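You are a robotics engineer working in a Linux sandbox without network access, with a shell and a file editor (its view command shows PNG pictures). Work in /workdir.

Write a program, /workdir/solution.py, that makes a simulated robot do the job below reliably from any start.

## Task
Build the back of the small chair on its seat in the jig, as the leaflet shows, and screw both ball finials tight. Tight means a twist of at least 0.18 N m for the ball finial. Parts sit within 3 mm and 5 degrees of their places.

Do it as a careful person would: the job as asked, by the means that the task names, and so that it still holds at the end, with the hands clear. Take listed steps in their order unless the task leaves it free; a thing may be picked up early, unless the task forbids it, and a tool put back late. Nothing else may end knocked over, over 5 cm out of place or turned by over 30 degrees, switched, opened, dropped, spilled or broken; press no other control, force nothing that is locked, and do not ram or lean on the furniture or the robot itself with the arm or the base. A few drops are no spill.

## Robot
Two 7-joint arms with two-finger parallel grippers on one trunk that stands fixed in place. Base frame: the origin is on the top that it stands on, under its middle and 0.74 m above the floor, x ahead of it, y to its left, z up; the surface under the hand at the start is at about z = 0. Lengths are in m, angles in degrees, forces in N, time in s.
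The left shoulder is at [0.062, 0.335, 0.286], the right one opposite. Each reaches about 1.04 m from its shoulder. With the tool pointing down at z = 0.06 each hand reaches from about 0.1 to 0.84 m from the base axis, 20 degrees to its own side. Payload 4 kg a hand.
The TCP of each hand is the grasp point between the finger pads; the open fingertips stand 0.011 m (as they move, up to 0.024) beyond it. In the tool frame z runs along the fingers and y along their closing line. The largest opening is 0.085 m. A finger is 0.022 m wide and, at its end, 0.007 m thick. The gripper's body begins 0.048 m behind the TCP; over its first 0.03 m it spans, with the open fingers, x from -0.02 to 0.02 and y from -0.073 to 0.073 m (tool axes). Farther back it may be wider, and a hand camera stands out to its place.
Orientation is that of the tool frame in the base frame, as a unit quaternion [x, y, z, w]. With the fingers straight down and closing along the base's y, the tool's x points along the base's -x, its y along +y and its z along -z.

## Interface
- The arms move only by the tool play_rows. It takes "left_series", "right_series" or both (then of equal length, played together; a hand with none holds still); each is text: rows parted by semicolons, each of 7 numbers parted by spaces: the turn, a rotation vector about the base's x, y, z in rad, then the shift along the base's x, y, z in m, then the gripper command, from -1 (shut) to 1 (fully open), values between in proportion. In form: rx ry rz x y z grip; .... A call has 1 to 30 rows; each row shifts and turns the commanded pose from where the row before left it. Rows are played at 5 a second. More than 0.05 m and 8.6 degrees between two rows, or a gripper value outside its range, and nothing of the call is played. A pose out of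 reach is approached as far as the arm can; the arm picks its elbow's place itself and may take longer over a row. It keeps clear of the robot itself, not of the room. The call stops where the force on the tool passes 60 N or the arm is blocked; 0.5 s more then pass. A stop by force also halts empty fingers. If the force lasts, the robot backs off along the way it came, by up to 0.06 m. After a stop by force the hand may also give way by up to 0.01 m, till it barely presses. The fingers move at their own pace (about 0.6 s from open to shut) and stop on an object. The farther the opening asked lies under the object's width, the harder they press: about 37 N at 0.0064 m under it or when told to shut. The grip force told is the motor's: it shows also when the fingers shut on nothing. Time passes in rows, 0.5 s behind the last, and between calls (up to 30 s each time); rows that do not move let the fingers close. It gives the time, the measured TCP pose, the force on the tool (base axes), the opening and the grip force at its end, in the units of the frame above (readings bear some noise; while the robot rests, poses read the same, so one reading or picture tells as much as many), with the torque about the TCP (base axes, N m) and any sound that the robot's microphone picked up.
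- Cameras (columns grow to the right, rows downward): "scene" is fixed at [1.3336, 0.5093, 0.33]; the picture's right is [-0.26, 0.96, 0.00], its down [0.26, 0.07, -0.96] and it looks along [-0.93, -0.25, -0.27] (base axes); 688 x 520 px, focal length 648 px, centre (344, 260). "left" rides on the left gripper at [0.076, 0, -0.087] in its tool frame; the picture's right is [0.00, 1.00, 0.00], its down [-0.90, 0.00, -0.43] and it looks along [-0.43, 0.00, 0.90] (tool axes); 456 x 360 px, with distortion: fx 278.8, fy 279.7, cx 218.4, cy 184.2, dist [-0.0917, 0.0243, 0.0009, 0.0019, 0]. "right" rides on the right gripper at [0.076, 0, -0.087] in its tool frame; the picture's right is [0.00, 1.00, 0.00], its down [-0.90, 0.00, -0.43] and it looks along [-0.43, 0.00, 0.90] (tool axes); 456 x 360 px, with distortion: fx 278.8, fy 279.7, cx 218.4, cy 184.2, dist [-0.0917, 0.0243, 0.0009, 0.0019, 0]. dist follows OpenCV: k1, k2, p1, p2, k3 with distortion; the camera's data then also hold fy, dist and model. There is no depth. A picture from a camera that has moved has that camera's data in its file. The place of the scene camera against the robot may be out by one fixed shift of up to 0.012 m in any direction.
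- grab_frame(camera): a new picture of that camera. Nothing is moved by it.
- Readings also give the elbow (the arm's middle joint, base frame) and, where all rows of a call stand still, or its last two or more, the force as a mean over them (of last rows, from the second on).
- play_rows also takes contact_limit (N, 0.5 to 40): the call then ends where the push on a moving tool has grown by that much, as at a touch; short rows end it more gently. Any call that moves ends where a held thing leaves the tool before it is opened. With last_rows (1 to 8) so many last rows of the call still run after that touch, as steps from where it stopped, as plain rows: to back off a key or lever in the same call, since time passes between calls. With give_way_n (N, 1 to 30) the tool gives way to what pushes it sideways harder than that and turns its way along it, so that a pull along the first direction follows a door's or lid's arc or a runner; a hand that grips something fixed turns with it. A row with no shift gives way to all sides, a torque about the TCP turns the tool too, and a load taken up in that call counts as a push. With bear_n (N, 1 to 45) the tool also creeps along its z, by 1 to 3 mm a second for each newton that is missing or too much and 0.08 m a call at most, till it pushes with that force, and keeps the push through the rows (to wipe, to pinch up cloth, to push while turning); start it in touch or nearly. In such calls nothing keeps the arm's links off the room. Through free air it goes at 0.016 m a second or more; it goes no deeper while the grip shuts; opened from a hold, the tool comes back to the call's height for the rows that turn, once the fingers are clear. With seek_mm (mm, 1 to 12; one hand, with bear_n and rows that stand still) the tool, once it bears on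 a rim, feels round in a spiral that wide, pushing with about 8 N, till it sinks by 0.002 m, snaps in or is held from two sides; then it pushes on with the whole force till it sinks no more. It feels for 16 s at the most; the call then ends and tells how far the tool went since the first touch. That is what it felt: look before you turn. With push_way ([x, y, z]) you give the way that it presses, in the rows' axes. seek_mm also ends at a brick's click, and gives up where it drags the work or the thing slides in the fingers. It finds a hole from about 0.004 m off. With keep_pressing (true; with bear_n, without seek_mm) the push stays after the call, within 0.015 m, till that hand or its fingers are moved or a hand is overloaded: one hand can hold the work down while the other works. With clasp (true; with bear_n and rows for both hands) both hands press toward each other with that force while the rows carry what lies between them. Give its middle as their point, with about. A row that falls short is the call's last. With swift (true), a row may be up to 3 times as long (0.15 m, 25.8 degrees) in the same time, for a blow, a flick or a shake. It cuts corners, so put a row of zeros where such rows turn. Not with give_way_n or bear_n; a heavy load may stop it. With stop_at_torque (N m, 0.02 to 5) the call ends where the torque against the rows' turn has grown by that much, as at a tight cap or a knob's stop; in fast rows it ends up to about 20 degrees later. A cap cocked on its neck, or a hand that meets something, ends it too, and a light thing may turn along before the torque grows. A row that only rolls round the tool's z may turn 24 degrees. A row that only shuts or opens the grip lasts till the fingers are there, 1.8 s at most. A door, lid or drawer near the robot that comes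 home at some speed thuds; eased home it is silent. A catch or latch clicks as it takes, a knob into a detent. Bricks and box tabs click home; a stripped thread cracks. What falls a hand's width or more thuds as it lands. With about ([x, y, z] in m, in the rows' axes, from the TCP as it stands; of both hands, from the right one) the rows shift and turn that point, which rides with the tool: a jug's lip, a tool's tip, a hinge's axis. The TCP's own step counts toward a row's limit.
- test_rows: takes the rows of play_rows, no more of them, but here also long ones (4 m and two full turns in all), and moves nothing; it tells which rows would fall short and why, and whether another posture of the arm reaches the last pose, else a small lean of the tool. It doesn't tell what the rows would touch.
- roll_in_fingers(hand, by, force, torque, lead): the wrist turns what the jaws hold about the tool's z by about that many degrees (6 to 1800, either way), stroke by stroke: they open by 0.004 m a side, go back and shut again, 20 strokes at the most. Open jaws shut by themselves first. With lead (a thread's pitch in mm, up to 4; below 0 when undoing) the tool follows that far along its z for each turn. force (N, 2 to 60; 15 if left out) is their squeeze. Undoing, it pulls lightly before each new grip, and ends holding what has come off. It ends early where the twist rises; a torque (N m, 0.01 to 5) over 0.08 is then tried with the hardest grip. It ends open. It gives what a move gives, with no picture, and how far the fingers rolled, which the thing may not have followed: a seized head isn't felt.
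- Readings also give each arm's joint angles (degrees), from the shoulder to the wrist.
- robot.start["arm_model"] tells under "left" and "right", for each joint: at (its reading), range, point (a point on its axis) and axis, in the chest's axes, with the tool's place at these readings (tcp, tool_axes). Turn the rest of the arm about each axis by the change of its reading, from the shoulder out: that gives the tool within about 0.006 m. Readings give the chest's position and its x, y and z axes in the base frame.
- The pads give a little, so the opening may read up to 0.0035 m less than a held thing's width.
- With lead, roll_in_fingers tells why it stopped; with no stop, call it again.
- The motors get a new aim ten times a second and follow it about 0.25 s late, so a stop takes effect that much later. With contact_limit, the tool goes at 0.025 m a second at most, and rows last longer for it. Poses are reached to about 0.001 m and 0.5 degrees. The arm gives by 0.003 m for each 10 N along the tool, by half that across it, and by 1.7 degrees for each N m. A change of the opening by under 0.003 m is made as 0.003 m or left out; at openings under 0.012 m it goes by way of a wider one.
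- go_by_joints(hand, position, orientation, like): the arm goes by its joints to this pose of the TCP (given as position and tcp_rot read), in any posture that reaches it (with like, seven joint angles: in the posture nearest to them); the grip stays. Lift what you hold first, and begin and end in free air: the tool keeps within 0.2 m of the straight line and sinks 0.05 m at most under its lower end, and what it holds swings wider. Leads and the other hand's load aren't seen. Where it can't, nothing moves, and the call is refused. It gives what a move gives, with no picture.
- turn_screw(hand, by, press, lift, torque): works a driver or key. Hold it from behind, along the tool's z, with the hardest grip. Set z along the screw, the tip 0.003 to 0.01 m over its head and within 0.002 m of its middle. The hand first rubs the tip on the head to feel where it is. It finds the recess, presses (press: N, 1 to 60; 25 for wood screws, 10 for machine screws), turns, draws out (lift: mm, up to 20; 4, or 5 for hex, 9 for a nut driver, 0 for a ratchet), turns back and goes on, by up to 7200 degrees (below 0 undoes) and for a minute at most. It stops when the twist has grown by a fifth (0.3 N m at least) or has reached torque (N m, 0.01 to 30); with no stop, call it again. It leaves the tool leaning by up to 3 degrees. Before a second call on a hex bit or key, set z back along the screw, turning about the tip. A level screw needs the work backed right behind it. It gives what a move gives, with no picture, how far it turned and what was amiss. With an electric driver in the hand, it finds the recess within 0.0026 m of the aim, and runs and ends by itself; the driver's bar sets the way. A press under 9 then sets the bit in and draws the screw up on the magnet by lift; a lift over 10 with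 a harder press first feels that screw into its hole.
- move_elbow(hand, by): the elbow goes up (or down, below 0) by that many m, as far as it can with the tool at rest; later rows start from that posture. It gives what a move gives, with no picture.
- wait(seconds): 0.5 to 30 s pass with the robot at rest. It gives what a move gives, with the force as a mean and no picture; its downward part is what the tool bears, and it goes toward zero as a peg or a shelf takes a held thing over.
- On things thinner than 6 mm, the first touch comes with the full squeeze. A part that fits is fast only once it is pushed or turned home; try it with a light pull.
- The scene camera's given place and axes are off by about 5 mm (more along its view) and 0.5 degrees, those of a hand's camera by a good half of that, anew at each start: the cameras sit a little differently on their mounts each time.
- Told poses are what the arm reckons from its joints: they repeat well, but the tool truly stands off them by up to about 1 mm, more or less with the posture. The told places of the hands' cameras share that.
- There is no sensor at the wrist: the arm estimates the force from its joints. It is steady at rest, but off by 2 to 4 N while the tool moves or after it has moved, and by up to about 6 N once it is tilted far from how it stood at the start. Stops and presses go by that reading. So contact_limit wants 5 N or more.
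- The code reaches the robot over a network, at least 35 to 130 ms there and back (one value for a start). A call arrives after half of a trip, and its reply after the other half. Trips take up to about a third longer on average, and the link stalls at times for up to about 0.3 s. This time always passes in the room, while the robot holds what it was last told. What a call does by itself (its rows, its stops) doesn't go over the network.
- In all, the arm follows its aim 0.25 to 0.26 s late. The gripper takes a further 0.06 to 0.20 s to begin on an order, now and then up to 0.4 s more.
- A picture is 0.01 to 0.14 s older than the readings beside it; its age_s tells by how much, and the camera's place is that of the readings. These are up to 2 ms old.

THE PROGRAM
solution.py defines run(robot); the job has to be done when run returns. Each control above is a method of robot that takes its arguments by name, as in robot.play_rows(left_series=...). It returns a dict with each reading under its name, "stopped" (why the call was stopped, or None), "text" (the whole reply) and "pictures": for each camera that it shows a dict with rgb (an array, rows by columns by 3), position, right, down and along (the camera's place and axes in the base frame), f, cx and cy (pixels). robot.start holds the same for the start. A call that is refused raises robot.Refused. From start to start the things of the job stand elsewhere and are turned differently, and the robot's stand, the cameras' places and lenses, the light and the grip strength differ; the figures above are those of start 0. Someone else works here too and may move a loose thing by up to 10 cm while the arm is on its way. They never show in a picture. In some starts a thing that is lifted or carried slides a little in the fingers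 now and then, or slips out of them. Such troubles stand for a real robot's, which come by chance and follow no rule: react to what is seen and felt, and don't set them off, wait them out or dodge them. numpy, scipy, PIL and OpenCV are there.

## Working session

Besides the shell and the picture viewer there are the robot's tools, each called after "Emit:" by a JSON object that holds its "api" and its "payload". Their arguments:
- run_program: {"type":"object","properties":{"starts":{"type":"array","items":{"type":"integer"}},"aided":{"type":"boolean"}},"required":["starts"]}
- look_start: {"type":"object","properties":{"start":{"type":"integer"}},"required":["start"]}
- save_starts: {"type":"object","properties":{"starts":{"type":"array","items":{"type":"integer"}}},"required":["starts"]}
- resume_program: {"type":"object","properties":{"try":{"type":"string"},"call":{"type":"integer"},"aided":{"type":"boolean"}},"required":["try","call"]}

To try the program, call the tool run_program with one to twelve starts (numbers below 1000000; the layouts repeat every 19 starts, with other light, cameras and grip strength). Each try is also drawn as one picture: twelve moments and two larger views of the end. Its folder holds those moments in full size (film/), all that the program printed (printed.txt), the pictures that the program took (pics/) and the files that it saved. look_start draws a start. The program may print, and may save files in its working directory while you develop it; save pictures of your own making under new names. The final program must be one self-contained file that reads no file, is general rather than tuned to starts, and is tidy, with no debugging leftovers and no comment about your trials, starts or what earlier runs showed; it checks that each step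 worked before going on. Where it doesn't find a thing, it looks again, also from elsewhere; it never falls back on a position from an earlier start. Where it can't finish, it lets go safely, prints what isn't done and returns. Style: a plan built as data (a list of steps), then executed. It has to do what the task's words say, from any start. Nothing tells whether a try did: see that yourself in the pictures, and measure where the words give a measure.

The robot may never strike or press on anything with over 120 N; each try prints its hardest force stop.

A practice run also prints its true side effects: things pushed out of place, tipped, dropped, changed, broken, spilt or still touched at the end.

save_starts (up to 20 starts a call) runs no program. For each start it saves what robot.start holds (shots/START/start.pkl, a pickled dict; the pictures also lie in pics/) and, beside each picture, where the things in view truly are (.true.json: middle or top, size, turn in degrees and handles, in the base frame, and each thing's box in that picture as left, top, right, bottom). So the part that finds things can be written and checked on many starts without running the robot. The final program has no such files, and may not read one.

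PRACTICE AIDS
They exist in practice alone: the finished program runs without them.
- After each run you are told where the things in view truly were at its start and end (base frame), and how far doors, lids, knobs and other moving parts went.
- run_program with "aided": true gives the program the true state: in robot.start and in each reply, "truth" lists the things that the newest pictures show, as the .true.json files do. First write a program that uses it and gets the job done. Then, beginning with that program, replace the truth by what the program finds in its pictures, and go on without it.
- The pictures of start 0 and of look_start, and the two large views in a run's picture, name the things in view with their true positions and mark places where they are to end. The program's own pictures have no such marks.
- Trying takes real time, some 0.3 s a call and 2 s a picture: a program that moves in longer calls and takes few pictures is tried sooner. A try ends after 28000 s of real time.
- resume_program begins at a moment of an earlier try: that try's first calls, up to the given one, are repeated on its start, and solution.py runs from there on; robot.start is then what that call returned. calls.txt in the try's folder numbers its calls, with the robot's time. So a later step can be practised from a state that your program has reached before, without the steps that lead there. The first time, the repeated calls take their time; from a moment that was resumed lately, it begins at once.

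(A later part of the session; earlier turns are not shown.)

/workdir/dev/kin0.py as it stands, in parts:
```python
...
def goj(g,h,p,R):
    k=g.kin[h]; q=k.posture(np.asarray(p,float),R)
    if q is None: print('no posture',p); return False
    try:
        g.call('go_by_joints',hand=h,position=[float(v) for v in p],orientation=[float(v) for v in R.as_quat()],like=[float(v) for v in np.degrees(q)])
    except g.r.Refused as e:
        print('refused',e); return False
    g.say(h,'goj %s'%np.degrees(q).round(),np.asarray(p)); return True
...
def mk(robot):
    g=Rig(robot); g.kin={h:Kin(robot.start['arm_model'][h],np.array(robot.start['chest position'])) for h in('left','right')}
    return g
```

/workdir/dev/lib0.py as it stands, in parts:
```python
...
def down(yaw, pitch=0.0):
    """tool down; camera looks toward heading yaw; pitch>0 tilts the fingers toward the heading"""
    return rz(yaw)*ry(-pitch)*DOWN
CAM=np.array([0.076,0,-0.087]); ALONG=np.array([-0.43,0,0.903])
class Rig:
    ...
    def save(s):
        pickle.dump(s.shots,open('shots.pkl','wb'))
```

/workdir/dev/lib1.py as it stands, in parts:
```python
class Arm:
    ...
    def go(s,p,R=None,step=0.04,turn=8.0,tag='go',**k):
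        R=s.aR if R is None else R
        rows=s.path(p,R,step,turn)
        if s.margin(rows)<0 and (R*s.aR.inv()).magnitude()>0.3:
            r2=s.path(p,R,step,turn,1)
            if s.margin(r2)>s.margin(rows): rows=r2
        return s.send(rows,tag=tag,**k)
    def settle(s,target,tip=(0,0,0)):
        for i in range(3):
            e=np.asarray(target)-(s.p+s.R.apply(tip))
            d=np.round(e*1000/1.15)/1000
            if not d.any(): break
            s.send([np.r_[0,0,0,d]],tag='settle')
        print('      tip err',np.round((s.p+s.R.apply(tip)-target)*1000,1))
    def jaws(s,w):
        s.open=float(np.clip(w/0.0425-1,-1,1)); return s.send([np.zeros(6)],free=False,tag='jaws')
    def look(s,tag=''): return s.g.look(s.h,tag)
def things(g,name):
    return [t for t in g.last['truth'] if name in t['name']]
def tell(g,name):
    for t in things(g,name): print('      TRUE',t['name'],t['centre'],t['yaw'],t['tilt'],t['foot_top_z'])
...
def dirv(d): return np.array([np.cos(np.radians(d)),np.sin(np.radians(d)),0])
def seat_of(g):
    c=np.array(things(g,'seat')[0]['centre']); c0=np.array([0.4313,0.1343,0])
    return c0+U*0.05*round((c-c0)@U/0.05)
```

```bash
cd /workdir; cat runs/007*/printed.txt | cut -c1-250
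```

```text
go         1.0 p [ 0.3745 -0.0291  0.3359] e [-0.7 -0.2  0.6] [ 0.1 -0.1  0. ] F [0.8, 0.4, -1.0] [0.0, 0.25, -0.09] w 0.0852 [ 39  17  -6  81   2  82 135]  
go         3.8 p [ 0.4001 -0.4512  0.3593] e [ 0.1 -1.2 -0.7] [ 0.2  0.  -0.2] F [1.5, 0.5, -1.2] [-0.13, 0.33, -0.05] w 0.0852 [  0   6  23  90  -3  84 123]  
go         6.0 p [0.4191 0.3003 0.3503] e [-0.9  0.3  0.3] [-0.1 -0.1 -0.2] F [0.0, 0.1, 0.5] [0.05, -0.01, -0.03] w 0.0852 [  39    7   40   92   -5   82 -119]  
{'stopped': None, 'text': 'every row is in reach', 'every row is in reach': '', 'truth': [{'name': 'chair post', 'centre': [0.12, -0.049, 0.123], 'size': [0.024, 0.024, 0.233], 'yaw': 45.0, 'tilt': 0, 'foot_top_z': [0.006, 0.239]}, {'name': 'chair po
{'stopped': None, 'text': 'left hand would fall short: row 1, 2 (row 1: joint 6, 7 at its end (1 is at the shoulder); short by 0.158 m and 49.0 degrees; no clear posture reaches the last pose from here)', 'left hand would fall short': 'row 1, 2 (row 
go         8.9 p [ 0.1682 -0.0007  0.3497] e [-1.5 -0.6 -0.6] [ 0.4 -0.1 -0.2] F [2.3, -1.2, 2.4] [0.21, 0.29, 0.05] w 0.0388 [  73    5    1   93    0   82 -116]  
go         10.7 p [ 0.1701 -0.0003  0.1989] e [ 0.4 -0.2 -1.1] [0.1 0.1 0.1] F [0.5, 1.3, 1.2] [-0.19, 0.07, 0.05] w 0.0388 [  76   13    5  114   -2   54 -114]  
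settle     11.5 p [0.17   0.     0.2003] e [ 0.3  0.1 -0.4] [-0.   0.1  0.1] F [0.1, 1.0, 0.9] [-0.2, -0.05, 0.02] w 0.0388 [  76   13    5  114   -2   54 -114]  
      tip err [0.3 0.1 0.3]
jaws       12.7 p [0.17   0.     0.2003] e [ 0.3  0.1 -0.4] [-0.2  0.2  0. ] F [0.1, 1.0, 1.1] [-0.2, -0.06, 0.0] w 0.0164 [  76   13    5  114   -2   54 -114]  
go         14.3 p [0.1709 0.0003 0.2254] e [ 1.2  0.4 -0.3] [-0.2  0.2  0. ] F [0.1, 1.9, -0.6] [-0.38, -0.07, -0.01] w 0.0164 [  76   11    5  111   -1   58 -115]  
go         15.1 p [0.1708 0.0007 0.2537] e [ 0.7  0.8 -0.3] [-0.   0.1  0. ] F [-0.2, -0.6, 1.6] [0.1, -0.17, 0.05] w 0.0164 [  76    9    5  107   -1   64 -115]  
go         18.7 p [0.4531 0.29   0.2533] e [ 0.6  0.1 -0.7] [ 0.  -0.1  0. ] F [-0.2, -2.0, 1.5] [0.18, -0.11, -0.05] w 0.0164 [ 30  16  32 100  -9  66 -41]  
go         19.5 p [0.4537 0.2898 0.2334] e [ 1.2 -0.1 -0.6] [ 0.  -0.1  0. ] F [-0.1, -0.1, 2.6] [0.07, -0.2, 0.05] w 0.0164 [ 30  17  31 103 -10  63 -40]  
settle     20.3 p [0.4509 0.2894 0.2346] e [ 0.   0.5 -0.4] [ 0.  -0.1  0. ] F [0.5, 0.5, 2.2] [-0.01, -0.05, 0.06] w 0.0164 [ 30  17  31 103 -10  63 -40]  
settle     21.2 p [0.4524 0.2886 0.2343] e [ 0.5 -0.3 -0.7] [ 0.  -0.1  0. ] F [0.7, 1.1, 2.4] [-0.16, 0.01, 0.13] w 0.0164 [ 30  17  31 103 -10  63 -40]  
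      tip err [ 0.5 -0.5  0. ]
insert     24.1 p [0.4531 0.2896 0.2133] e [1.2 0.7 3.3] [-0.  -0.3  0. ] F [0.7, 0.6, 3.3] [-0.16, -0.06, 0.01] w 0.0164 [ 29  18  31 105 -11  59 -39] stopped in row 9 (left hand): the force on the tool changed by as much as was asked; the commanded
      foot z [0.4542 0.2901 0.019 ] 0.019
jaws       25.1 p [0.452  0.2893 0.2133] e [-0.3  0.4  0.8] [-0.  -0.3  0. ] F [1.5, 1.0, 2.3] [-0.13, 0.12, 0.15] w 0.0348 [ 29  18  31 105 -11  59 -39]  
go         26.6 p [0.4513 0.2893 0.3312] e [-1.   0.4  1.2] [-0.2 -0.2  0. ] F [0.2, 0.8, 1.9] [-0.09, 0.03, 0.06] w 0.0348 [ 30  12  31  90  -6  80 -44]  
      TRUE chair post [0.12, -0.049, 0.123] 45.0 0 [0.006, 0.239]
      TRUE chair post [0.452, 0.29, 0.136] 45.0 0 [0.019, 0.252]
go         30.4 p [ 0.1204 -0.0489  0.3323] e [0.2 0.6 1.1] [-0.1  0.1  0. ] F [0.1, 0.7, 3.0] [-0.1, 0.0, 0.04] w 0.0388 [  78   10   -3   90    0   79 -126]  
go         32.8 p [ 0.1198 -0.0493  0.2006] e [-0.4  0.2  0.6] [-0.1  0.1  0. ] F [-0.5, -1.0, 2.1] [0.11, -0.14, 0.02] w 0.0388 [  78   17   -4  107    1   55 -127]  
settle     33.6 p [ 0.1198 -0.049   0.1995] e [-0.4  0.5  0.5] [-0.1  0.1  0. ] F [-0.2, -0.8, 2.5] [-0.01, -0.07, 0.03] w 0.0388 [  78   17   -4  107    1   55 -127]  
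      tip err [-0.4  0.5 -0.5]
jaws       34.6 p [ 0.1198 -0.049   0.1995] e [-0.4  0.5  0.5] [-0.1  0.1  0. ] F [-0.2, -0.8, 2.6] [-0.01, -0.05, 0.05] w 0.0164 [  78   17   -4  107    1   55 -127]  
go         36.4 p [ 0.1202 -0.0501  0.2254] e [ 0.  -0.6  1.4] [-0.1  0.1  0. ] F [0.1, -0.4, 1.2] [0.03, -0.11, -0.03] w 0.0164 [  78   16   -4  104    1   60 -127]  
go         37.9 p [ 0.12   -0.0497  0.2535] e [-0.2 -0.2 -0.5] [-0.1  0.1  0. ] F [0.2, 0.5, 1.5] [-0.11, -0.13, 0.04] w 0.0164 [  77   14   -4  101    1   65 -127]  
go         40.3 p [0.2749 0.1135 0.2537] e [-0.8  0.4 -0.3] [-0.1  0.1  0. ] F [-0.7, -0.6, 1.4] [0.14, -0.2, 0.07] w 0.0164 [ 53   3   8 114  -1  63 -89]  
go         41.3 p [0.2745 0.1131 0.2327] e [-1.2  0.  -1.3] [-0.1  0.1  0. ] F [0.8, -0.4, 2.1] [0.04, 0.08, 0.04] w 0.0164 [ 53   5   8 116  -1  59 -89]  
settle     42.1 p [0.2761 0.1123 0.2342] e [-0.2 -0.8 -0.3] [-0.1  0.1  0. ] F [-0.3, 0.6, 1.2] [-0.1, -0.13, 0.02] w 0.0164 [ 53   5   8 116  -1  59 -89]  
settle     42.9 p [0.275  0.1141 0.2335] e [-0.3  0.   0. ] [-0.1  0.1  0. ] F [0.3, 1.3, 1.9] [-0.09, -0.06, 0.03] w 0.0164 [ 53   5   8 116  -1  59 -89]  
      tip err [-0.4  0.5 -0. ]
insert     45.8 p [0.2756 0.1131 0.2123] e [ 0.3 -1.   3.8] [-0.1  0.1  0. ] F [2.5, 1.3, 2.5] [-0.22, 0.3, -0.02] w 0.0164 [ 52   6   8 119  -1  55 -88] stopped in row 9 (left hand): the force on the tool changed by as much as was asked; the command
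      foot z [0.276  0.1126 0.0188] 0.019
jaws       46.8 p [0.2753 0.114  0.2123] e [-0.   0.1  0.8] [-0.1  0.1  0. ] F [2.3, 0.9, 2.2] [-0.12, 0.18, -0.07] w 0.0348 [ 52   6   8 119  -1  54 -88]  
go         48.2 p [0.2748 0.1143 0.3305] e [-0.5  0.4  0.5] [-0.3 -0.1  0. ] F [1.0, -1.8, 1.8] [0.24, 0.02, 0.03] w 0.0348 [ 52  -1   7 103   0  78 -90]  
      TRUE chair post [0.276, 0.113, 0.136] 45.0 0 [0.019, 0.252]
      TRUE chair post [0.452, 0.29, 0.136] 45.0 0 [0.019, 0.252]
go         52.0 p [0.6112 0.2704 0.3314] e [ 0.2 -0.6  1.4] [-0.2  0.1 -0.2] F [0.1, 0.1, -0.1] [-0.05, -0.08, 0.0] w 0.046 [  21   36   34   54  -20   94 -130]  
go         53.6 p [0.6106 0.2711 0.1514] e [-0.4  0.1  1.4] [-0.3  0.1 -0.2] F [0.6, -1.0, 3.9] [0.09, -0.06, 0.04] w 0.046 [  22   43   31   77  -23   66 -125]  
go         55.7 p [0.6103 0.2709 0.024 ] e [-0.7 -0.1  0. ] [-0.3  0.1 -0.2] F [1.8, 1.6, 1.2] [-0.14, 0.22, 0.06] w 0.046 [  21   53   27   84  -28   50 -121]  
settle     56.5 p [0.6121 0.2712 0.0247] e [0.1 0.2 0.7] [-0.3  0.1 -0.2] F [0.5, 1.6, 0.8] [-0.18, 0.06, 0.02] w 0.0456 [  21   53   27   83  -28   51 -121]  
settle     57.3 p [0.6108 0.271  0.0237] e [-0.2  0.   0.7] [-0.3  0.1 -0.2] F [0.6, 1.6, 1.8] [-0.26, -0.02, 0.05] w 0.0456 [  21   53   27   83  -28   50 -121]  
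      tip err [-0.2  0.  -0.3]
jaws       59.8 p [0.6104 0.2711 0.0242] e [-0.6  0.1  1.2] [-0.1 -0.1 -0.2] F [0.4, 1.3, 2.9] [-0.27, -0.14, -0.04] w 0.03 [  21   53   27   84  -28   50 -121]  
go         61.1 p [0.6107 0.2704 0.043 ] e [-0.3 -0.6  0. ] [-0.1 -0.1 -0.2] F [-0.2, 1.8, 1.4] [-0.27, -0.17, -0.04] w 0.03 [  21   51   28   83  -27   52 -121]  
go         63.5 p [0.6108 0.2719 0.3039] e [-0.2  0.9 -0.1] [-0.2  0.1 -0.2] F [1.0, 0.7, -0.4] [-0.15, 0.08, -0.04] w 0.03 [  22   37   34   59  -20   89 -129]  
go         67.4 p [0.3643 0.2009 0.3038] e [ 0.2 -0.6 -0.2] [ 0.  -0.1 -0.1] F [1.2, 1.1, 1.5] [-0.17, 0.04, -0.02] w 0.03 [ 35   4  14 103  -1  73 -66]  
go         68.4 p [0.3642 0.2004 0.2802] e [ 0.1 -1.1  0.2] [0. 0. 0.] F [1.1, -1.1, 2.4] [0.04, 0.23, 0.1] w 0.03 [ 35   5  13 107  -1  68 -66]  
settle     69.2 p [0.3647 0.2016 0.2798] e [ 0.6 -0.6 -0.2] [ 0.  -0.1  0. ] F [0.8, -2.3, 3.7] [0.17, 0.0, 0.09] w 0.03 [ 35   5  14 107  -1  68 -66]  
      tip err [ 0.6 -0.4 -0.4]
      TRUE lower back rail [0.364, 0.201, 0.264] -135.0 0 [0.253, 0.274]
insert     70.7 p [0.3643 0.2015 0.2685] e [ 0.2 -0.7 -0.5] [ 0. -0.  0.] F [1.6, -1.1, 1.5] [0.2, 0.17, -0.04] w 0.03 [ 35   6  13 108  -1  66 -66]  
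insert     71.9 p [0.3649 0.2018 0.2587] e [ 0.8 -0.4 -0.3] [ 0.  -0.   0.2] F [1.3, -1.1, 0.9] [0.18, 0.22, 0.05] w 0.03 [ 35   6  13 110  -2  64 -66]  
insert     73.3 p [0.3642 0.2014 0.2437] e [ 0.1 -0.8 -0.3] [0.1 0.  0.2] F [0.6, -1.1, 3.1] [0.25, 0.02, -0.11] w 0.03 [ 34   7  13 112  -2  62 -66]  
insert     74.5 p [0.3648 0.2013 0.2334] e [ 0.7 -0.9 -0.6] [ 0.  -0.   0.2] F [0.3, -0.6, 2.4] [0.17, 0.1, 0.02] w 0.03 [ 34   8  13 113  -2  60 -65]  
insert     75.8 p [0.3652 0.2019 0.2237] e [ 1.1 -0.3 -0.3] [ 0.  -0.   0.2] F [0.0, -0.4, 1.4] [0.01, -0.11, -0.07] w 0.03 [ 34   9  13 114  -2  58 -65]  
insert     78.0 p [0.3645 0.2016 0.1936] e [ 0.4 -0.6 -0.4] [ 0.  -0.   0.2] F [-0.3, -0.5, 1.8] [0.03, -0.15, 0.1] w 0.03 [ 34  11  13 117  -3  52 -64]  
insert     81.2 p [0.3643 0.2021 0.1438] e [ 0.2 -0.1 -0.2] [ 0.  -0.   0.2] F [1.2, 1.0, 1.5] [-0.18, 0.05, -0.03] w 0.03 [ 32  17  12 122  -5  42 -62]  
insert     83.4 p [0.3647 0.202  0.1138] e [ 0.6 -0.2 -0.2] [ 0.  -0.   0.2] F [-0.4, -1.3, 2.7] [0.16, -0.15, 0.01] w 0.03 [ 32  21  11 124  -7  36 -60]  
insert     84.8 p [0.3647 0.2019 0.0978] e [ 0.6 -0.3 -1.2] [ 0.  -0.   0.2] F [-0.4, 0.4, 2.4] [-0.05, -0.12, 0.0] w 0.03 [ 31  23  11 125  -8  32 -60]  
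insert     86.0 p [0.365  0.2015 0.0974] e [ 0.9 -0.7 10.4] [ 0. -0.  0.] F [-0.7, 0.9, 3.0] [0.09, -0.27, 0.12] w 0.03 [ 31  23  11 125  -8  32 -60] stopped in row 3 (left hand): the force on the tool changed by as much as was asked; the commanded p
      foot z [0.365  0.2009 0.0732]
jaws       87.3 p [0.365  0.2015 0.0974] e [ 0.8 -0.7  0.8] [ 0. -0.  0.] F [-1.0, 0.3, 2.9] [-0.07, -0.14, 0.0] w 0.046 [ 31  23  11 125  -8  32 -60]  
go         89.5 p [0.3644 0.2014 0.3309] e [ 0.2 -0.8  0.9] [ 0.  -0.1  0. ] F [1.6, -0.8, 0.7] [0.08, 0.22, -0.1] w 0.046 [ 34   3  12  99   0  78 -67]  
      TRUE lower back rail [0.365, 0.201, 0.081] -135.0 0 [0.071, 0.091]
      TRUE chair post [0.276, 0.113, 0.136] 45.0 0 [0.019, 0.252]
      TRUE chair post [0.452, 0.29, 0.136] 45.0 0 [0.019, 0.252]
go         92.3 p [ 0.2382 -0.0236  0.3316] e [0.6 0.5 0.7] [-0.  0.  0.] F [1.0, -0.3, 1.3] [0.02, 0.19, 0.01] w 0.038 [  58   12   -6   88    1   80 -110]  
go         95.2 p [ 0.2379 -0.0241  0.1411] e [ 0.3 -0.   1.1] [ 0. -0.  0.] F [-0.2, 0.1, 2.7] [0.13, -0.06, 0.01] w 0.038 [  60   24   -4  110    2   46 -110]  
settle     96.0 p [ 0.2378 -0.0249  0.1401] e [ 0.2 -0.8  0.8] [ 0. -0.  0.] F [-0.3, -0.1, 3.3] [0.06, -0.16, -0.02] w 0.038 [  60   24   -4  110    2   46 -110]  
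settle     96.8 p [ 0.2377 -0.024   0.14  ] e [ 0.1 -0.9  0.7] [ 0. -0.  0.] F [0.1, -0.1, 3.1] [0.09, -0.17, 0.02] w 0.038 [  60   24   -4  110    2   46 -110]  
      tip err [0.1 0.1 0. ]
jaws       98.4 p [ 0.2378 -0.024   0.1401] e [ 0.2 -0.8  0.8] [ 0. -0.  0.] F [-0.1, 0.0, 3.3] [0.07, -0.2, 0.01] w 0.012 [  60   24   -4  110    2   46 -110]  
go         100.0 p [ 0.2375 -0.0237  0.1653] e [-0.1 -0.5  1. ] [-0.1 -0.   0. ] F [0.1, -0.6, -0.7] [0.14, -0.01, 0.09] w 0.012 [  60   22   -4  108    2   50 -110]  
go         102.4 p [ 0.2383 -0.0232  0.3885] e [0.7 0.  0.5] [-0. -0.  0.] F [-0.8, 0.3, 0.3] [-0.09, -0.06, 0.01] w 0.012 [  60   11   -4   79    1   90 -109]  
go         105.4 p [0.4263 0.2636 0.3881] e [-0.1 -0.1  0.1] [-0.  -0.   0.2] F [0.9, 0.5, 1.3] [0.05, 0.06, 0.07] w 0.012 [ 24   8  17  84  -2  89 -53]  
go         107.8 p [0.426  0.2633 0.2181] e [-0.4 -0.4  0.1] [-0. -0.  0.] F [0.8, 0.0, 1.5] [-0.01, 0.09, 0.04] w 0.012 [ 22  14  15 108  -4  58 -50]  
settle     108.7 p [0.4269 0.2637 0.2178] e [-0.5 -0.  -0.2] [-0. -0.  0.] F [0.7, 0.1, 1.3] [0.01, 0.01, 0.12] w 0.012 [ 22  15  15 108  -4  58 -50]  
      tip err [ 0.3 -0.1 -0.3]
insert     110.8 p [0.4277 0.2637 0.2071] e [ 0.3 -0.   8.1] [-0. -0.  0.] F [-0.2, 1.0, 1.8] [-0.23, 0.06, 0.06] w 0.012 [ 24  16  18 109  -6  56 -49] stopped in row 7 (left hand): the force on the tool changed by as much as was asked; the commanded
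      foot z [0.4275 0.2636 0.079 ] 0.075
jaws       111.9 p [0.4269 0.2633 0.207 ] e [-0.5 -0.4  0.7] [-0. -0.  0.] F [1.3, 0.8, 0.8] [-0.19, 0.12, 0.0] w 0.0356 [ 24  16  18 109  -6  56 -49]  
go         113.6 p [0.4272 0.2633 0.3305] e [-0.2 -0.4  0.5] [ 0.  -0.1  0. ] F [1.8, -1.6, 0.5] [0.16, 0.2, 0.0] w 0.0356 [ 25   9  18  93  -3  79 -52]  
      TRUE turned spindle [0.144, -0.117, 0.084] 45.0 0 [0.012, 0.155]
      TRUE turned spindle [0.175, -0.086, 0.084] 45.0 0 [0.012, 0.155]
      TRUE turned spindle [0.206, -0.055, 0.084] 45.0 0 [0.012, 0.155]
      TRUE turned spindle [0.427, 0.264, 0.151] 45.0 0 [0.079, 0.222]
go         117.0 p [ 0.207  -0.0549  0.3317] e [0.6 0.3 1.2] [0.  0.  0.2] F [-1.0, 0.5, 2.0] [-0.07, -0.23, -0.02] w 0.0384 [  63   14   -8   85    2   80 -116]  
go         120.0 p [ 0.207  -0.0555  0.1403] e [ 0.6 -0.3  0.3] [-0. -0.  0.] F [-0.5, 1.0, 1.6] [-0.16, -0.09, -0.07] w 0.0384 [  65   26   -5  107    3   47 -117]  
      tip err [ 0.6 -0.3  0.3]
jaws       121.6 p [ 0.2066 -0.0556  0.1402] e [ 0.2 -0.4  0.2] [-0. -0.  0.] F [-0.3, 0.8, 1.4] [-0.18, -0.1, -0.1] w 0.012 [  65   26   -5  107    3   47 -117]  
go         123.2 p [ 0.2066 -0.0553  0.166 ] e [ 0.2 -0.1  1. ] [-0. -0.  0.] F [-1.0, 0.4, 0.2] [-0.09, -0.18, 0.03] w 0.012 [  65   24   -5  105    3   51 -117]  
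go         126.2 p [ 0.2057 -0.0563  0.3876] e [-0.7 -1.1 -0.4] [-0. -0.  0.] F [1.5, -0.6, 3.1] [0.18, 0.12, 0.03] w 0.012 [  65   14   -6   76    1   90 -115]  
go         129.9 p [0.4003 0.2386 0.3884] e [-0.6  0.4  0.4] [-0. -0.  0.] F [1.2, 0.1, 1.2] [-0.08, 0.09, 0.06] w 0.012 [ 29   5  16  86  -1  89 -58]  
go         132.3 p [0.4002 0.2381 0.218 ] e [-0.7 -0.1  0. ] [-0.1 -0.   0.2] F [-1.6, 1.1, 2.3] [-0.19, -0.34, -0.04] w 0.012 [ 27  12  15 111  -4  57 -56]  
settle     133.2 p [0.4012 0.2381 0.2179] e [-0.7 -0.1 -0.1] [0. 0. 0.] F [-1.8, 1.3, 2.1] [-0.25, -0.24, -0.02] w 0.012 [ 27  12  15 111  -4  57 -56]  
      tip err [ 0.1  0.3 -0.3]
insert     135.3 p [0.402  0.2382 0.2073] e [ 0.1 -0.   8.3] [0. 0. 0.] F [0.1, -0.1, 3.1] [0.08, 0.08, 0.03] w 0.012 [ 27  13  15 112  -4  56 -56] stopped in row 7 (left hand): the force on the tool changed by as much as was asked; the commanded pos
      foot z [0.4018 0.2386 0.0791] 0.075
jaws       136.5 p [0.401  0.2378 0.2072] e [-0.9 -0.4  0.7] [0. 0. 0.] F [0.8, -0.1, 2.4] [0.08, 0.12, 0.06] w 0.0356 [ 27  13  15 112  -4  55 -56]  
go         138.9 p [0.402  0.2379 0.3305] e [ 0.1 -0.3  0.5] [0.  0.  0.2] F [0.6, -0.9, 0.7] [0.03, 0.03, 0.07] w 0.0356 [ 28   6  14  96  -2  78 -58]  
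      TRUE turned spindle [0.144, -0.117, 0.084] 45.0 0 [0.012, 0.155]
      TRUE turned spindle [0.175, -0.086, 0.084] 45.0 0 [0.012, 0.155]
      TRUE turned spindle [0.401, 0.238, 0.151] 45.0 0 [0.079, 0.222]
      TRUE turned spindle [0.427, 0.264, 0.151] 45.0 0 [0.079, 0.222]
go         142.2 p [ 0.175  -0.0862  0.3311] e [-0.3  0.1  0.6] [-0. -0.  0.] F [0.0, -0.1, 1.0] [0.04, -0.04, 0.07] w 0.0384 [  66   17  -12   82    3   81 -123]  
go         145.0 p [ 0.1753 -0.0861  0.1416] e [-0.   0.2  1.6] [-0.  -0.   0.2] F [-1.0, 0.0, 2.6] [-0.03, -0.23, -0.05] w 0.0384 [  67   28  -10  103    6   49 -125]  
settle     145.8 p [ 0.1742 -0.0864  0.1404] e [-1.1 -0.1  0.6] [-0. -0.  0.] F [-0.3, 0.4, 2.8] [-0.01, -0.07, 0.03] w 0.0384 [  68   28  -10  103    6   49 -125]  
settle     146.7 p [ 0.1757 -0.0866  0.1404] e [-0.3 -0.3  0.6] [0.1 0.  0.2] F [-0.4, 0.0, 2.5] [0.09, -0.1, -0.05] w 0.0384 [  67   29  -10  103    6   49 -125]  
      tip err [ 0.4 -0.3  0.4]
jaws       147.9 p [ 0.1757 -0.0866  0.1405] e [-0.3 -0.3  0.7] [-0.  -0.   0.2] F [-0.3, 0.1, 2.7] [0.09, -0.1, -0.05] w 0.012 [  67   28  -10  103    6   49 -125]  
go         149.6 p [ 0.1756 -0.0868  0.1659] e [-0.4 -0.5  1.1] [-0.  -0.   0.2] F [0.9, -0.3, 0.2] [-0.03, 0.11, 0.03] w 0.012 [  67   26  -10  101    6   53 -125]  
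go         152.6 p [ 0.1759 -0.0862  0.3884] e [-0.1  0.1  0.4] [0.1 0.  0.2] F [0.5, 0.0, 0.7] [-0.03, 0.02, -0.02] w 0.012 [  67   17  -10   72    3   92 -122]  
go         155.2 p [0.3268 0.165  0.3883] e [-0.6  0.3  0.3] [-0.   0.1  0.2] F [0.9, -0.4, 1.5] [-0.03, 0.01, -0.04] w 0.012 [ 38   0   6  92   0  88 -77]  
go         157.8 p [0.3267 0.1646 0.2182] e [-0.7 -0.1  0.2] [-0.  -0.   0.2] F [-0.3, 1.8, 2.8] [-0.3, -0.2, 0.02] w 0.012 [ 36   7   5 117  -1  56 -76]  
settle     158.6 p [0.3279 0.165  0.218 ] e [-0.5  0.3  0. ] [0.1 0.  0.2] F [-0.3, 1.8, 3.3] [-0.34, -0.21, -0.04] w 0.012 [ 36   7   5 117  -1  56 -76]  
settle     159.4 p [0.3273 0.1633 0.218 ] e [-1.1 -0.4  0. ] [0.1 0.  0.2] F [0.0, 2.1, 3.6] [-0.26, -0.03, -0.07] w 0.012 [ 36   7   5 117  -1  56 -76]  
settle     160.3 p [0.3281 0.1647 0.2181] e [ 0.  -0.   0.1] [-0.  -0.   0.2] F [-0.2, 1.0, 3.6] [-0.2, -0.1, 0.0] w 0.012 [ 36   7   5 117  -1  56 -76]  
      tip err [ 0.4  0.3 -0.4]
insert     162.4 p [0.3286 0.1642 0.2075] e [ 0.5 -0.5  8.5] [0.1 0.  0.2] F [-0.8, 2.1, 3.2] [-0.26, -0.13, 0.03] w 0.012 [ 36   8   5 118  -1  54 -76] stopped in row 7 (left hand): the force on the tool changed by as much as was asked; the commande
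      foot z [0.3281 0.1647 0.079 ] 0.075
jaws       163.6 p [0.3276 0.1636 0.2075] e [-0.5 -1.1  0.8] [0.1 0.  0.2] F [-0.7, 1.4, 2.7] [-0.22, -0.16, -0.07] w 0.0356 [ 36   8   5 118  -1  54 -76]  
go         165.2 p [0.3272 0.1644 0.3315] e [-0.9 -0.3  1.5] [ 0.  -0.1  0. ] F [-0.1, -0.6, 0.5] [0.08, 0.04, 0.04] w 0.0356 [ 36   1   4 101   0  78 -77]  
      TRUE turned spindle [0.144, -0.117, 0.084] 45.0 0 [0.012, 0.155]
      TRUE turned spindle [0.328, 0.165, 0.151] 45.0 0 [0.079, 0.222]
      TRUE turned spindle [0.401, 0.238, 0.151] 45.0 0 [0.079, 0.222]
      TRUE turned spindle [0.427, 0.264, 0.151] 45.0 0 [0.079, 0.222]
go         168.4 p [ 0.1448 -0.1166  0.3332] e [0.6 0.8 1.7] [-0. -0.  0.] F [1.1, 0.5, 1.1] [-0.03, 0.08, 0.02] w 0.0384 [  69   21  -16   77    6   83 -129]  
go         171.2 p [ 0.1444 -0.1169  0.14  ] e [0.2 0.5 0. ] [0. 0. 0.] F [0.9, 0.4, 1.1] [-0.1, 0.09, 0.07] w 0.0384 [  70   31  -13   99    9   51 -132]  
      tip err [0.2 0.5 0. ]
jaws       172.4 p [ 0.1444 -0.1169  0.1401] e [0.2 0.5 0.1] [0. 0. 0.] F [1.0, 0.3, 1.3] [-0.09, 0.11, 0.08] w 0.012 [  70   31  -13   99    9   51 -132]  
go         174.0 p [ 0.144  -0.1176  0.1653] e [-0.2 -0.2  0.3] [0. 0. 0.] F [-0.4, 0.0, 0.6] [-0.02, -0.08, -0.08] w 0.012 [  70   29  -13   97    8   55 -132]  
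go         177.0 p [ 0.1443 -0.1168  0.3871] e [ 0.1  0.6 -0.9] [0. 0. 0.] F [0.8, -0.4, 1.7] [0.03, 0.09, 0.01] w 0.012 [  70   20  -14   67    5   93 -128]  
go         179.9 p [0.3014 0.1393 0.3875] e [-0.5  0.1 -0.5] [0.  0.  0.2] F [1.1, 1.1, 1.6] [-0.21, 0.01, 0.04] w 0.012 [ 40  -1   2  93   0  88 -83]  
go         182.5 p [0.3014 0.1395 0.2168] e [-0.5  0.3 -1.2] [-0.1 -0.   0. ] F [1.4, 0.8, 2.2] [-0.15, 0.1, 0.02] w 0.012 [ 39   6   1 118   0  56 -83]  
settle     183.4 p [0.3028 0.1388 0.2184] e [-0.1 -0.4 -0.2] [0.1 0.  0. ] F [1.1, 1.9, 1.2] [-0.37, 0.12, -0.03] w 0.012 [ 38   7   1 117   0  56 -83]  
settle     184.3 p [0.3018 0.1394 0.2185] e [-0.1 -0.8 -0.1] [-0.  0.  0.] F [0.8, 1.1, 1.1] [-0.23, 0.02, -0.05] w 0.012 [ 39   6   1 118   0  56 -83]  
      tip err [-0.3 -0.4  0.4]
insert     186.4 p [0.3019 0.1399 0.2073] e [ 0.  -0.3  7.7] [-0.  0.  0.] F [-0.3, 0.4, 3.3] [-0.07, -0.08, 0.1] w 0.012 [ 38   7   1 119   0  54 -83] stopped in row 7 (left hand): the force on the tool changed by as much as was asked; the commanded
      foot z [0.3017 0.1394 0.0792] 0.075
jaws       187.8 p [0.3019 0.1398 0.2073] e [ 0.  -0.4  0.8] [-0.  0.  0.] F [-0.3, 0.4, 3.0] [-0.07, -0.08, 0.1] w 0.0356 [ 38   7   1 119   0  54 -83]  
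go         189.4 p [0.301  0.1406 0.3315] e [-0.9  0.4  1.5] [ 0.  -0.1  0.2] F [0.5, -0.2, 1.6] [-0.06, 0.02, 0.09] w 0.0356 [ 38   0   0 102   0  78 -83]  
      TRUE turned spindle [0.302, 0.14, 0.151] 45.0 0 [0.079, 0.222]
      TRUE turned spindle [0.327, 0.165, 0.151] 45.0 0 [0.079, 0.222]
      TRUE turned spindle [0.401, 0.238, 0.151] 45.0 0 [0.079, 0.222]
      TRUE turned spindle [0.426, 0.264, 0.151] 45.0 0 [0.079, 0.222]
go         192.2 p [ 0.2397 -0.12    0.3317] e [-0.7  0.3  0.2] [ 0.  -0.   0.2] F [0.5, 0.9, 1.6] [-0.11, -0.01, -0.03] w 0.0384 [  61   25  -11   71    5   85 -117]  
go         195.0 p [ 0.2396 -0.1204  0.136 ] e [-0.8 -0.1  1. ] [0.  0.  0.2] F [0.2, -0.1, 2.0] [0.02, 0.15, 0.05] w 0.0384 [  62   34   -9   93    6   53 -119]  
settle     195.8 p [ 0.2409 -0.1202  0.1344] e [-0.5  0.1  0.2] [0. 0. 0.] F [0.3, 0.2, 1.6] [-0.11, 0.14, 0.04] w 0.0384 [  62   34   -9   93    6   53 -119]  
settle     196.6 p [ 0.241  -0.1203  0.1355] e [-0.4 -0.   0.3] [0.  0.  0.2] F [0.4, 0.8, 1.6] [-0.22, 0.08, -0.02] w 0.0384 [  62   34   -9   93    6   53 -119]  
settle     197.4 p [ 0.2403 -0.1206  0.1355] e [-0.1 -0.3  0.3] [0.  0.  0.2] F [0.7, 0.6, 1.5] [-0.09, 0.08, -0.05] w 0.0384 [  62   34   -9   93    6   53 -119]  
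      tip err [-0.1 -0.3  0.5]
jaws       198.6 p [ 0.2403 -0.1206  0.1354] e [-0.1 -0.3  0.2] [0.  0.  0.2] F [0.8, 0.7, 1.7] [-0.08, 0.09, -0.06] w 0.008 [  62   34   -9   93    6   53 -119]  
go         200.4 p [ 0.2402 -0.1205  0.1608] e [-0.2 -0.2  0.6] [0.  0.  0.2] F [0.7, 1.3, 0.0] [-0.25, 0.02, -0.09] w 0.008 [  62   32   -9   91    6   57 -118]  
go         203.3 p [ 0.24   -0.1206  0.383 ] e [-0.4 -0.3  0. ] [0.  0.  0.2] F [0.8, 0.1, 3.0] [-0.05, 0.13, 0.08] w 0.008 [  63   24   -9   62    4   94 -116]  
go         206.5 p [0.3633 0.2012 0.3824] e [-0.8 -0.3 -0.6] [ 0.  -0.1  0.2] F [1.6, 1.1, 1.3] [-0.22, 0.21, 0.08] w 0.008 [ 29   2   6  91   0  87 -68]  
go         209.7 p [0.3635 0.201  0.2134] e [-0.6 -0.5  0.4] [ 0.  -0.1  0.2] F [0.7, 0.7, 3.3] [-0.12, 0.09, 0.03] w 0.008 [ 27  10   5 115  -1  56 -67]  
      tip err [-0.3 -0.   0. ]
insert     211.8 p [0.3639 0.2008 0.2024] e [-0.2 -0.7  8.4] [-0.   0.   0.2] F [0.5, -1.0, 4.5] [0.08, 0.03, 0.11] w 0.008 [ 27  11   5 116  -1  53 -66] stopped in row 7 (left hand): the force on the tool changed by as much as was asked; the command
      foot z [0.364  0.2011 0.079 ] 0.075
jaws       213.1 p [0.3639 0.2008 0.2024] e [-0.2 -0.7  0.8] [-0.   0.   0.2] F [0.9, -1.1, 3.7] [0.08, 0.03, 0.1] w 0.0352 [ 27  11   5 116  -1  53 -67]  
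go         215.4 p [0.3636 0.2012 0.3297] e [-0.5 -0.3 -0.3] [-0.   0.   0.2] F [0.7, 0.4, 1.5] [-0.06, 0.01, 0.07] w 0.0352 [ 27   3   5  99   0  78 -68]  
      TRUE vase splat [0.364, 0.201, 0.151] 45.0 0 [0.079, 0.222]
go         218.4 p [0.6985 0.3712 0.3299] e [-0.5  0.2 -0.1] [ 0.  -0.2  0.1] F [0.3, 0.0, 1.3] [-0.05, -0.04, 0.01] w 0.038 [  -1   55   21   14  -19  112 -106]  
go         220.3 p [0.6984 0.3709 0.1495] e [-0.6 -0.1 -0.5] [-0.1 -0.1  0. ] F [-0.9, -1.8, 2.9] [0.18, -0.07, -0.04] w 0.038 [   4   53   21   53  -17   76 -100]  
go         222.2 p [0.6986 0.3716 0.0356] e [-0.4  0.6 -0.4] [-0.1 -0.1  0. ] F [1.5, -0.5, 2.5] [0.03, 0.17, 0.06] w 0.038 [  4  60  20  60 -19  63 -98]  
settle     223.1 p [0.6986 0.3703 0.0359] e [-0.4  0.3 -0.1] [ 0.1 -0.2  0. ] F [1.6, -1.2, 2.2] [0.03, 0.14, 0.09] w 0.038 [  5  60  20  60 -19  63 -98]  
settle     223.9 p [0.6983 0.3716 0.0355] e [-0.7  0.6 -0.5] [ 0.  -0.2  0. ] F [1.5, -1.7, 2.9] [0.1, 0.1, -0.06] w 0.038 [  4  60  20  60 -19  63 -98]  
settle     224.7 p [0.6996 0.3705 0.0357] e [-0.4  0.5 -0.3] [ 0.  -0.2  0. ] F [1.7, -0.4, 2.3] [-0.11, 0.09, 0.05] w 0.038 [  4  61  20  59 -19  63 -98]  
      tip err [ 0.6 -0.5 -0.3]
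jaws       225.9 p [0.6996 0.3705 0.0356] e [-0.4  0.5 -0.4] [ 0.  -0.2  0. ] F [1.5, -0.5, 2.0] [-0.09, 0.11, 0.07] w 0.022 [  4  61  20  59 -19  63 -98]  
go         227.2 p [0.7    0.3707 0.0561] e [0.  0.7 0.1] [ 0.1 -0.2  0. ] F [1.4, -1.7, 0.0] [0.33, 0.03, -0.13] w 0.022 [  5  59  20  58 -19  65 -99]  
go         229.7 p [0.6986 0.3713 0.3158] e [-0.4  0.3 -0.2] [ 0.  -0.2  0. ] F [0.9, -2.0, 0.6] [0.14, 0.14, 0.07] w 0.022 [   0   53   21   21  -18  107 -105]  
go         233.0 p [0.3625 0.2023 0.3166] e [-1.6  0.8  0.6] [-0.1  0.1 -0.2] F [1.0, 0.3, 1.2] [-0.03, 0.06, -0.03] w 0.022 [ 27   3   5 102   0  75 -67]  
go         234.0 p [0.3641 0.2019 0.2922] e [-0.   0.4  0.2] [-0.1 -0.1 -0.1] F [0.0, 1.9, 1.9] [-0.33, -0.01, 0.02] w 0.022 [ 27   4   4 105   0  71 -67]  
settle     234.8 p [0.364  0.2011 0.2909] e [-0.1  0.6 -0.1] [-0.1 -0.1 -0.1] F [-0.9, 1.4, 1.0] [-0.16, -0.19, 0.0] w 0.022 [ 27   4   4 105   0  70 -67]  
settle     235.8 p [0.3638 0.2012 0.2919] e [-0.3  0.7 -0.1] [-0.1 -0.1 -0.1] F [-1.1, 1.3, 0.9] [-0.16, -0.18, 0.02] w 0.022 [ 27   4   4 105   0  71 -67]  
      tip err [-0.   0.5  0.3]
      TRUE arched crest rail [0.365, 0.202, 0.279] -135.0 0 [0.256, 0.302]
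insert     237.4 p [0.364  0.2011 0.2809] e [-0.1  0.6 -0.1] [-0.1 -0.1 -0.1] F [-0.2, -0.1, 1.9] [-0.01, -0.22, 0.02] w 0.022 [ 27   5   4 106   0  68 -67]  
insert     238.6 p [0.3639 0.2012 0.2706] e [-0.2  0.7 -0.4] [-0.1 -0.   0. ] F [1.2, -0.8, 1.3] [0.01, 0.13, 0.04] w 0.022 [ 27   5   4 108   0  67 -67]  
insert     240.0 p [0.3635 0.2014 0.2557] e [-0.6  0.9 -0.3] [-0.1 -0.1  0. ] F [0.0, -0.4, 1.6] [0.08, -0.04, -0.03] w 0.022 [ 26   6   4 110   0  64 -67]  
insert     241.2 p [0.364  0.2013 0.2476] e [-0.1  0.8  1.6] [-0.1 -0.   0. ] F [0.7, 0.2, 4.8] [-0.09, 0.16, 0.05] w 0.022 [ 26   7   4 111  -1  62 -67]  
insert     242.5 p [0.3643 0.2011 0.2476] e [0.2 0.6 8.6] [-0.1 -0.1 -0.1] F [0.3, -0.2, 2.4] [0.01, 0.04, 0.02] w 0.022 [ 26   7   4 111   0  62 -67] stopped in row 2 (left hand): the force on the tool changed by as much as was asked; the commanded 
      foot z [0.3646 0.2019 0.212 ]
jaws       243.7 p [0.3643 0.2011 0.2475] e [0.2 0.6 0.7] [-0.1 -0.1 -0.1] F [0.7, -0.2, 1.7] [0.02, 0.0, 0.0] w 0.0384 [ 26   7   4 111   0  62 -67]  
go         244.9 p [0.3638 0.201  0.3307] e [-0.3  0.5  0.7] [-0.1 -0.3 -0.1] F [-0.3, 0.8, 1.6] [-0.06, -0.18, 0.12] w 0.0384 [ 26   3   4  99   0  78 -68]  
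      TRUE arched crest rail [0.364, 0.202, 0.235] -135.0 0 [0.212, 0.258]
      TRUE chair post [0.276, 0.113, 0.136] 45.0 0 [0.019, 0.252]
      TRUE chair post [0.453, 0.29, 0.136] 45.0 0 [0.019, 0.252]
      TRUE chair post [0.276, 0.113, 0.136] 45.0 0 [0.019, 0.252]
      TRUE chair post [0.453, 0.29, 0.136] 45.0 0 [0.019, 0.252]
      TRUE lower back rail [0.364, 0.201, 0.081] -135.0 0 [0.071, 0.091]
      TRUE turned spindle [0.302, 0.14, 0.151] 45.0 0 [0.079, 0.222]
      TRUE turned spindle [0.327, 0.165, 0.151] 45.0 0 [0.079, 0.222]
      TRUE turned spindle [0.401, 0.238, 0.151] 45.0 0 [0.079, 0.222]
      TRUE turned spindle [0.426, 0.264, 0.151] 45.0 0 [0.079, 0.222]
      TRUE vase splat [0.364, 0.201, 0.151] 45.0 0 [0.079, 0.222]
      TRUE arched crest rail [0.364, 0.202, 0.235] -135.0 0 [0.212, 0.258]
      TRUE ball finial [0.853, 0.418, 0.013] -98.0 83 [-0.002, 0.028]
      TRUE ball finial [0.391, 0.351, 0.013] 32.0 83 [-0.002, 0.028]
      TRUE small chair seat [0.431, 0.134, 0.025] 45.0 0 [0.012, 0.037]
```

```bash
cd /workdir; cat > dev/e5.py <<'E'
def run(robot):
    g=mk(robot); A=Arm(g,'left'); B=Arm(g,'right')
    SEAT=seat_of(g)
    def S(u,v,z): return SEAT+u*U+v*V+[0,0,z]
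    B.go(B.p+[0,0,0.05]); B.go([0.4,-0.3,0.36],down(-40))
    A.go([0.42,0.3,0.35],down(-90))
    A.go([0.5,0.2,0.15],down(-90))
    Rb=down(90,60)
    pb=np.array([0.5,0.2,0.21])-Rb.apply(CAM+0.33*ALONG)
    goj(g,'right',pb,Rb); B.ap=B.p; B.aR=B.R
    B.look('open'); A.jaws(0.036); B.look('36'); A.go(A.ap,down(-180)); B.look('side')
    B.go([0.4,-0.45,0.36],down(-80))
    for k,t in enumerate(things(g,'finial')):
        c=np.array(t['centre']); a=t['yaw']-90; al=40
        ball=c+dirv(a)*0.006
        R=down(a+180,al); zt=R.apply(Z)
        tcp=ball-zt*0.011+Z*0.003
        A.open=0.042/0.0425-1
        A.go(tcp-zt*0.12+Z*0.1,R); A.go(tcp-zt*0.06,R); A.look('pre')
        A.go(tcp,step=0.01,contact_limit=8); A.settle(tcp); A.look('around')
        A.jaws(0); A.look('held')
        bt=A.R.inv().apply(ball-A.p); at=A.R.inv().apply(dirv(a)*np.cos(0.12)+Z*np.sin(0.12))
        A.go(A.ap+Z*0.02,step=0.005); A.go(A.ap+Z*0.12); tell(g,'finial')
        R2=down(135,al-83)
        print('axis',R2.apply(at))
        dst=S(0.06-0.12*k,-0.05,0.037+0.025)
        A.go(dst-R2.apply(bt)+Z*0.1,R2); A.go(dst-R2.apply(bt)+Z*0.005,R2,step=0.02); A.look('low'); tell(g,'finial')
        A.go(A.ap-Z*0.01,step=0.002,contact_limit=5,free=False); tell(g,'finial')
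        A.jaws(0.04); A.look('let go')
        A.go(A.ap-R2.apply(Z)*0.05,step=0.01); A.look('away'); tell(g,'finial')
        A.go(A.ap+Z*0.15)
    g.save()
E
cat dev/lib0.py dev/kin0.py dev/lib1.py dev/e5.py > solution.py
```

```text
(no output)
```

Emit:
{"api": "run_program", "payload": {"starts": [0], "aided": true}}

```text
start 0: the program ran to its end; ended at 90 s after 55 calls; force stops 0; side effects: none; picture: runs/008_start0/film.png
truly, at the start (base frame, m): chair post middle [0.12, -0.049, 0.123], turned 45.0 degrees; chair post middle [0.17, 0.0, 0.123], turned 45.0 degrees; lower back rail middle [0.611, 0.271, 0.01], turned -44.0 degrees; turned spindle middle [0.144, -0.117, 0.084], turned 45.0 degrees; turned spindle middle [0.175, -0.086, 0.084], turned 45.0 degrees; turned spindle middle [0.206, -0.055, 0.084], turned 45.0 degrees; turned spindle middle [0.238, -0.024, 0.084], turned 45.0 degrees; vase splat middle [0.24, -0.12, 0.084], turned 45.0 degrees; arched crest rail middle [0.699, 0.371, 0.023], turned -67.0 degrees; ball finial middle [0.853, 0.418, 0.013], turned -98.0 degrees; ball finial middle [0.391, 0.351, 0.013], turned 32.0 degrees; leaflet middle [0.41, 0.599, 0.133], turned 39.0 degrees; small chair seat middle [0.431, 0.134, 0.025], turned 45.0 degrees
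truly, at the end (base frame, m): chair post middle [0.12, -0.049, 0.123], turned 45.0 degrees; chair post middle [0.17, 0.0, 0.123], turned 45.0 degrees; lower back rail middle [0.611, 0.271, 0.01], turned -44.0 degrees; turned spindle middle [0.144, -0.117, 0.084], turned 45.0 degrees; turned spindle middle [0.175, -0.086, 0.084], turned 45.0 degrees; turned spindle middle [0.206, -0.055, 0.084], turned 45.0 degrees; turned spindle middle [0.238, -0.024, 0.084], turned 45.0 degrees; vase splat middle [0.24, -0.12, 0.084], turned 45.0 degrees; arched crest rail middle [0.699, 0.371, 0.023], turned -67.0 degrees; ball finial middle [0.509, 0.142, 0.056], turned 42.0 degrees; ball finial middle [0.423, 0.059, 0.056], turned 49.0 degrees; small chair seat middle [0.431, 0.134, 0.025], turned 45.0 degrees
2  52  80  -6]  
settle     73.0 p [0.3991 0.3394 0.0244] e [ 1.4 -1.2  0.6] [-0.7 -0.6 -0.1] F [2.2, -6.6, 10.1] [-0.74, -0.62, -0.09] w 0.0428 [ -6  60 -40 102  52  79  -6]  
settle     73.8 p [0.3974 0.3402 0.0248] e [0.1 0.  1. ] [-0.4 -0.5  0.2] F [3.1, -4.6, 9.4] [-0.7, -0.56, 0.0] w 0.0428 [ -6  60 -40 102  52  79  -6]  
      tip err [-0.5  0.3  0.4]
jaws       75.5 p [0.3964 0.3429 0.0257] e [-0.9  2.7  1.7] [ 0.  -0.3  0.6] F [1.5, -1.3, 10.5] [-0.41, 0.14, 0.02] w 0.0264 [ -6  60 -40 102  52  79  -6]  
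go         77.0 p [0.3948 0.3432 0.0412] e [-2.5  3.  -2.8] [1.6 0.7 0.3] F [0.7, -1.8, -0.3] [0.18, 0.09, -0.11] w 0.0264 [ -5  59 -40 101  51  82  -5]  
go         78.2 p [0.3945 0.3429 0.1613] e [-1.1  0.5 -0.7] [0.4 0.4 0.3] F [-0.6, -0.6, 2.5] [-0.1, -0.12, -0.21] w 0.0264 [ -9  46 -46  99  43  93   3]  
      TRUE ball finial [0.509, 0.142, 0.056] 42.0 0 [0.037, 0.075]
      TRUE ball finial [0.388, 0.353, 0.149] 32.0 84 [0.134, 0.165]
axis [ 0.0151 -0.0297  0.9994]
go         82.1 p [0.4154 0.0655 0.167 ] e [-0.6  0.3 -0.6] [ 0.3  0.6 -0.3] F [-0.2, 0.2, 3.1] [0.24, 0.06, 0.19] w 0.0264 [ 32  17   4 141  34 -23 -20]  
go         84.2 p [0.4155 0.066  0.0717] e [-0.5  0.8 -0.9] [ 0.4  0.2 -0.3] F [-1.9, 0.4, 3.0] [0.18, -0.02, 0.28] w 0.0264 [  2  47 -38 145 -13 -47  38]  
      TRUE ball finial [0.509, 0.142, 0.056] 42.0 0 [0.037, 0.075]
      TRUE ball finial [0.423, 0.059, 0.058] 49.0 2 [0.038, 0.077]
go         85.8 p [0.4152 0.0661 0.0701] e [-0.8  0.9  7.6] [ 0.3  0.1 -0.2] F [-1.9, -0.2, 3.6] [0.14, -0.1, 0.41] w 0.0264 [ -1  49 -42 145 -16 -49  42] stopped in row 4 (left hand): the force on the tool changed by as much as was asked; the commanded pose now lies on the row's line, as far along as the tool got 
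      TRUE ball finial [0.509, 0.142, 0.056] 42.0 0 [0.037, 0.075]
      TRUE ball finial [0.423, 0.059, 0.056] 49.0 2 [0.037, 0.075]
jaws       87.0 p [0.4153 0.0659 0.07  ] e [-0.7  0.6  0.7] [ 0.3  0.1 -0.2] F [-1.7, -0.5, 3.0] [0.14, -0.11, 0.41] w 0.0396 [  0  49 -42 145 -16 -49  42]  
go         88.1 p [0.4152 0.0671 0.0714] e [ 23.4 -22.3 -34.5] [ 0.3  0.1 -0.2] F [-0.1, -1.7, 2.7] [0.32, 0.06, 0.29] w 0.0396 [ -5  53 -49 145 -23 -51  51]  
      TRUE ball finial [0.509, 0.142, 0.056] 42.0 0 [0.037, 0.075]
      TRUE ball finial [0.423, 0.059, 0.056] 49.0 0 [0.037, 0.075]
go         89.8 p [0.4147 0.0666 0.2224] e [ 0.3 -1.3  0.2] [ 0.3 -0.1 -0.1] F [0.0, -1.2, 2.8] [0.3, 0.21, 0.0] w 0.0396 [-24  16 -62 136 -40  -7  55]
```

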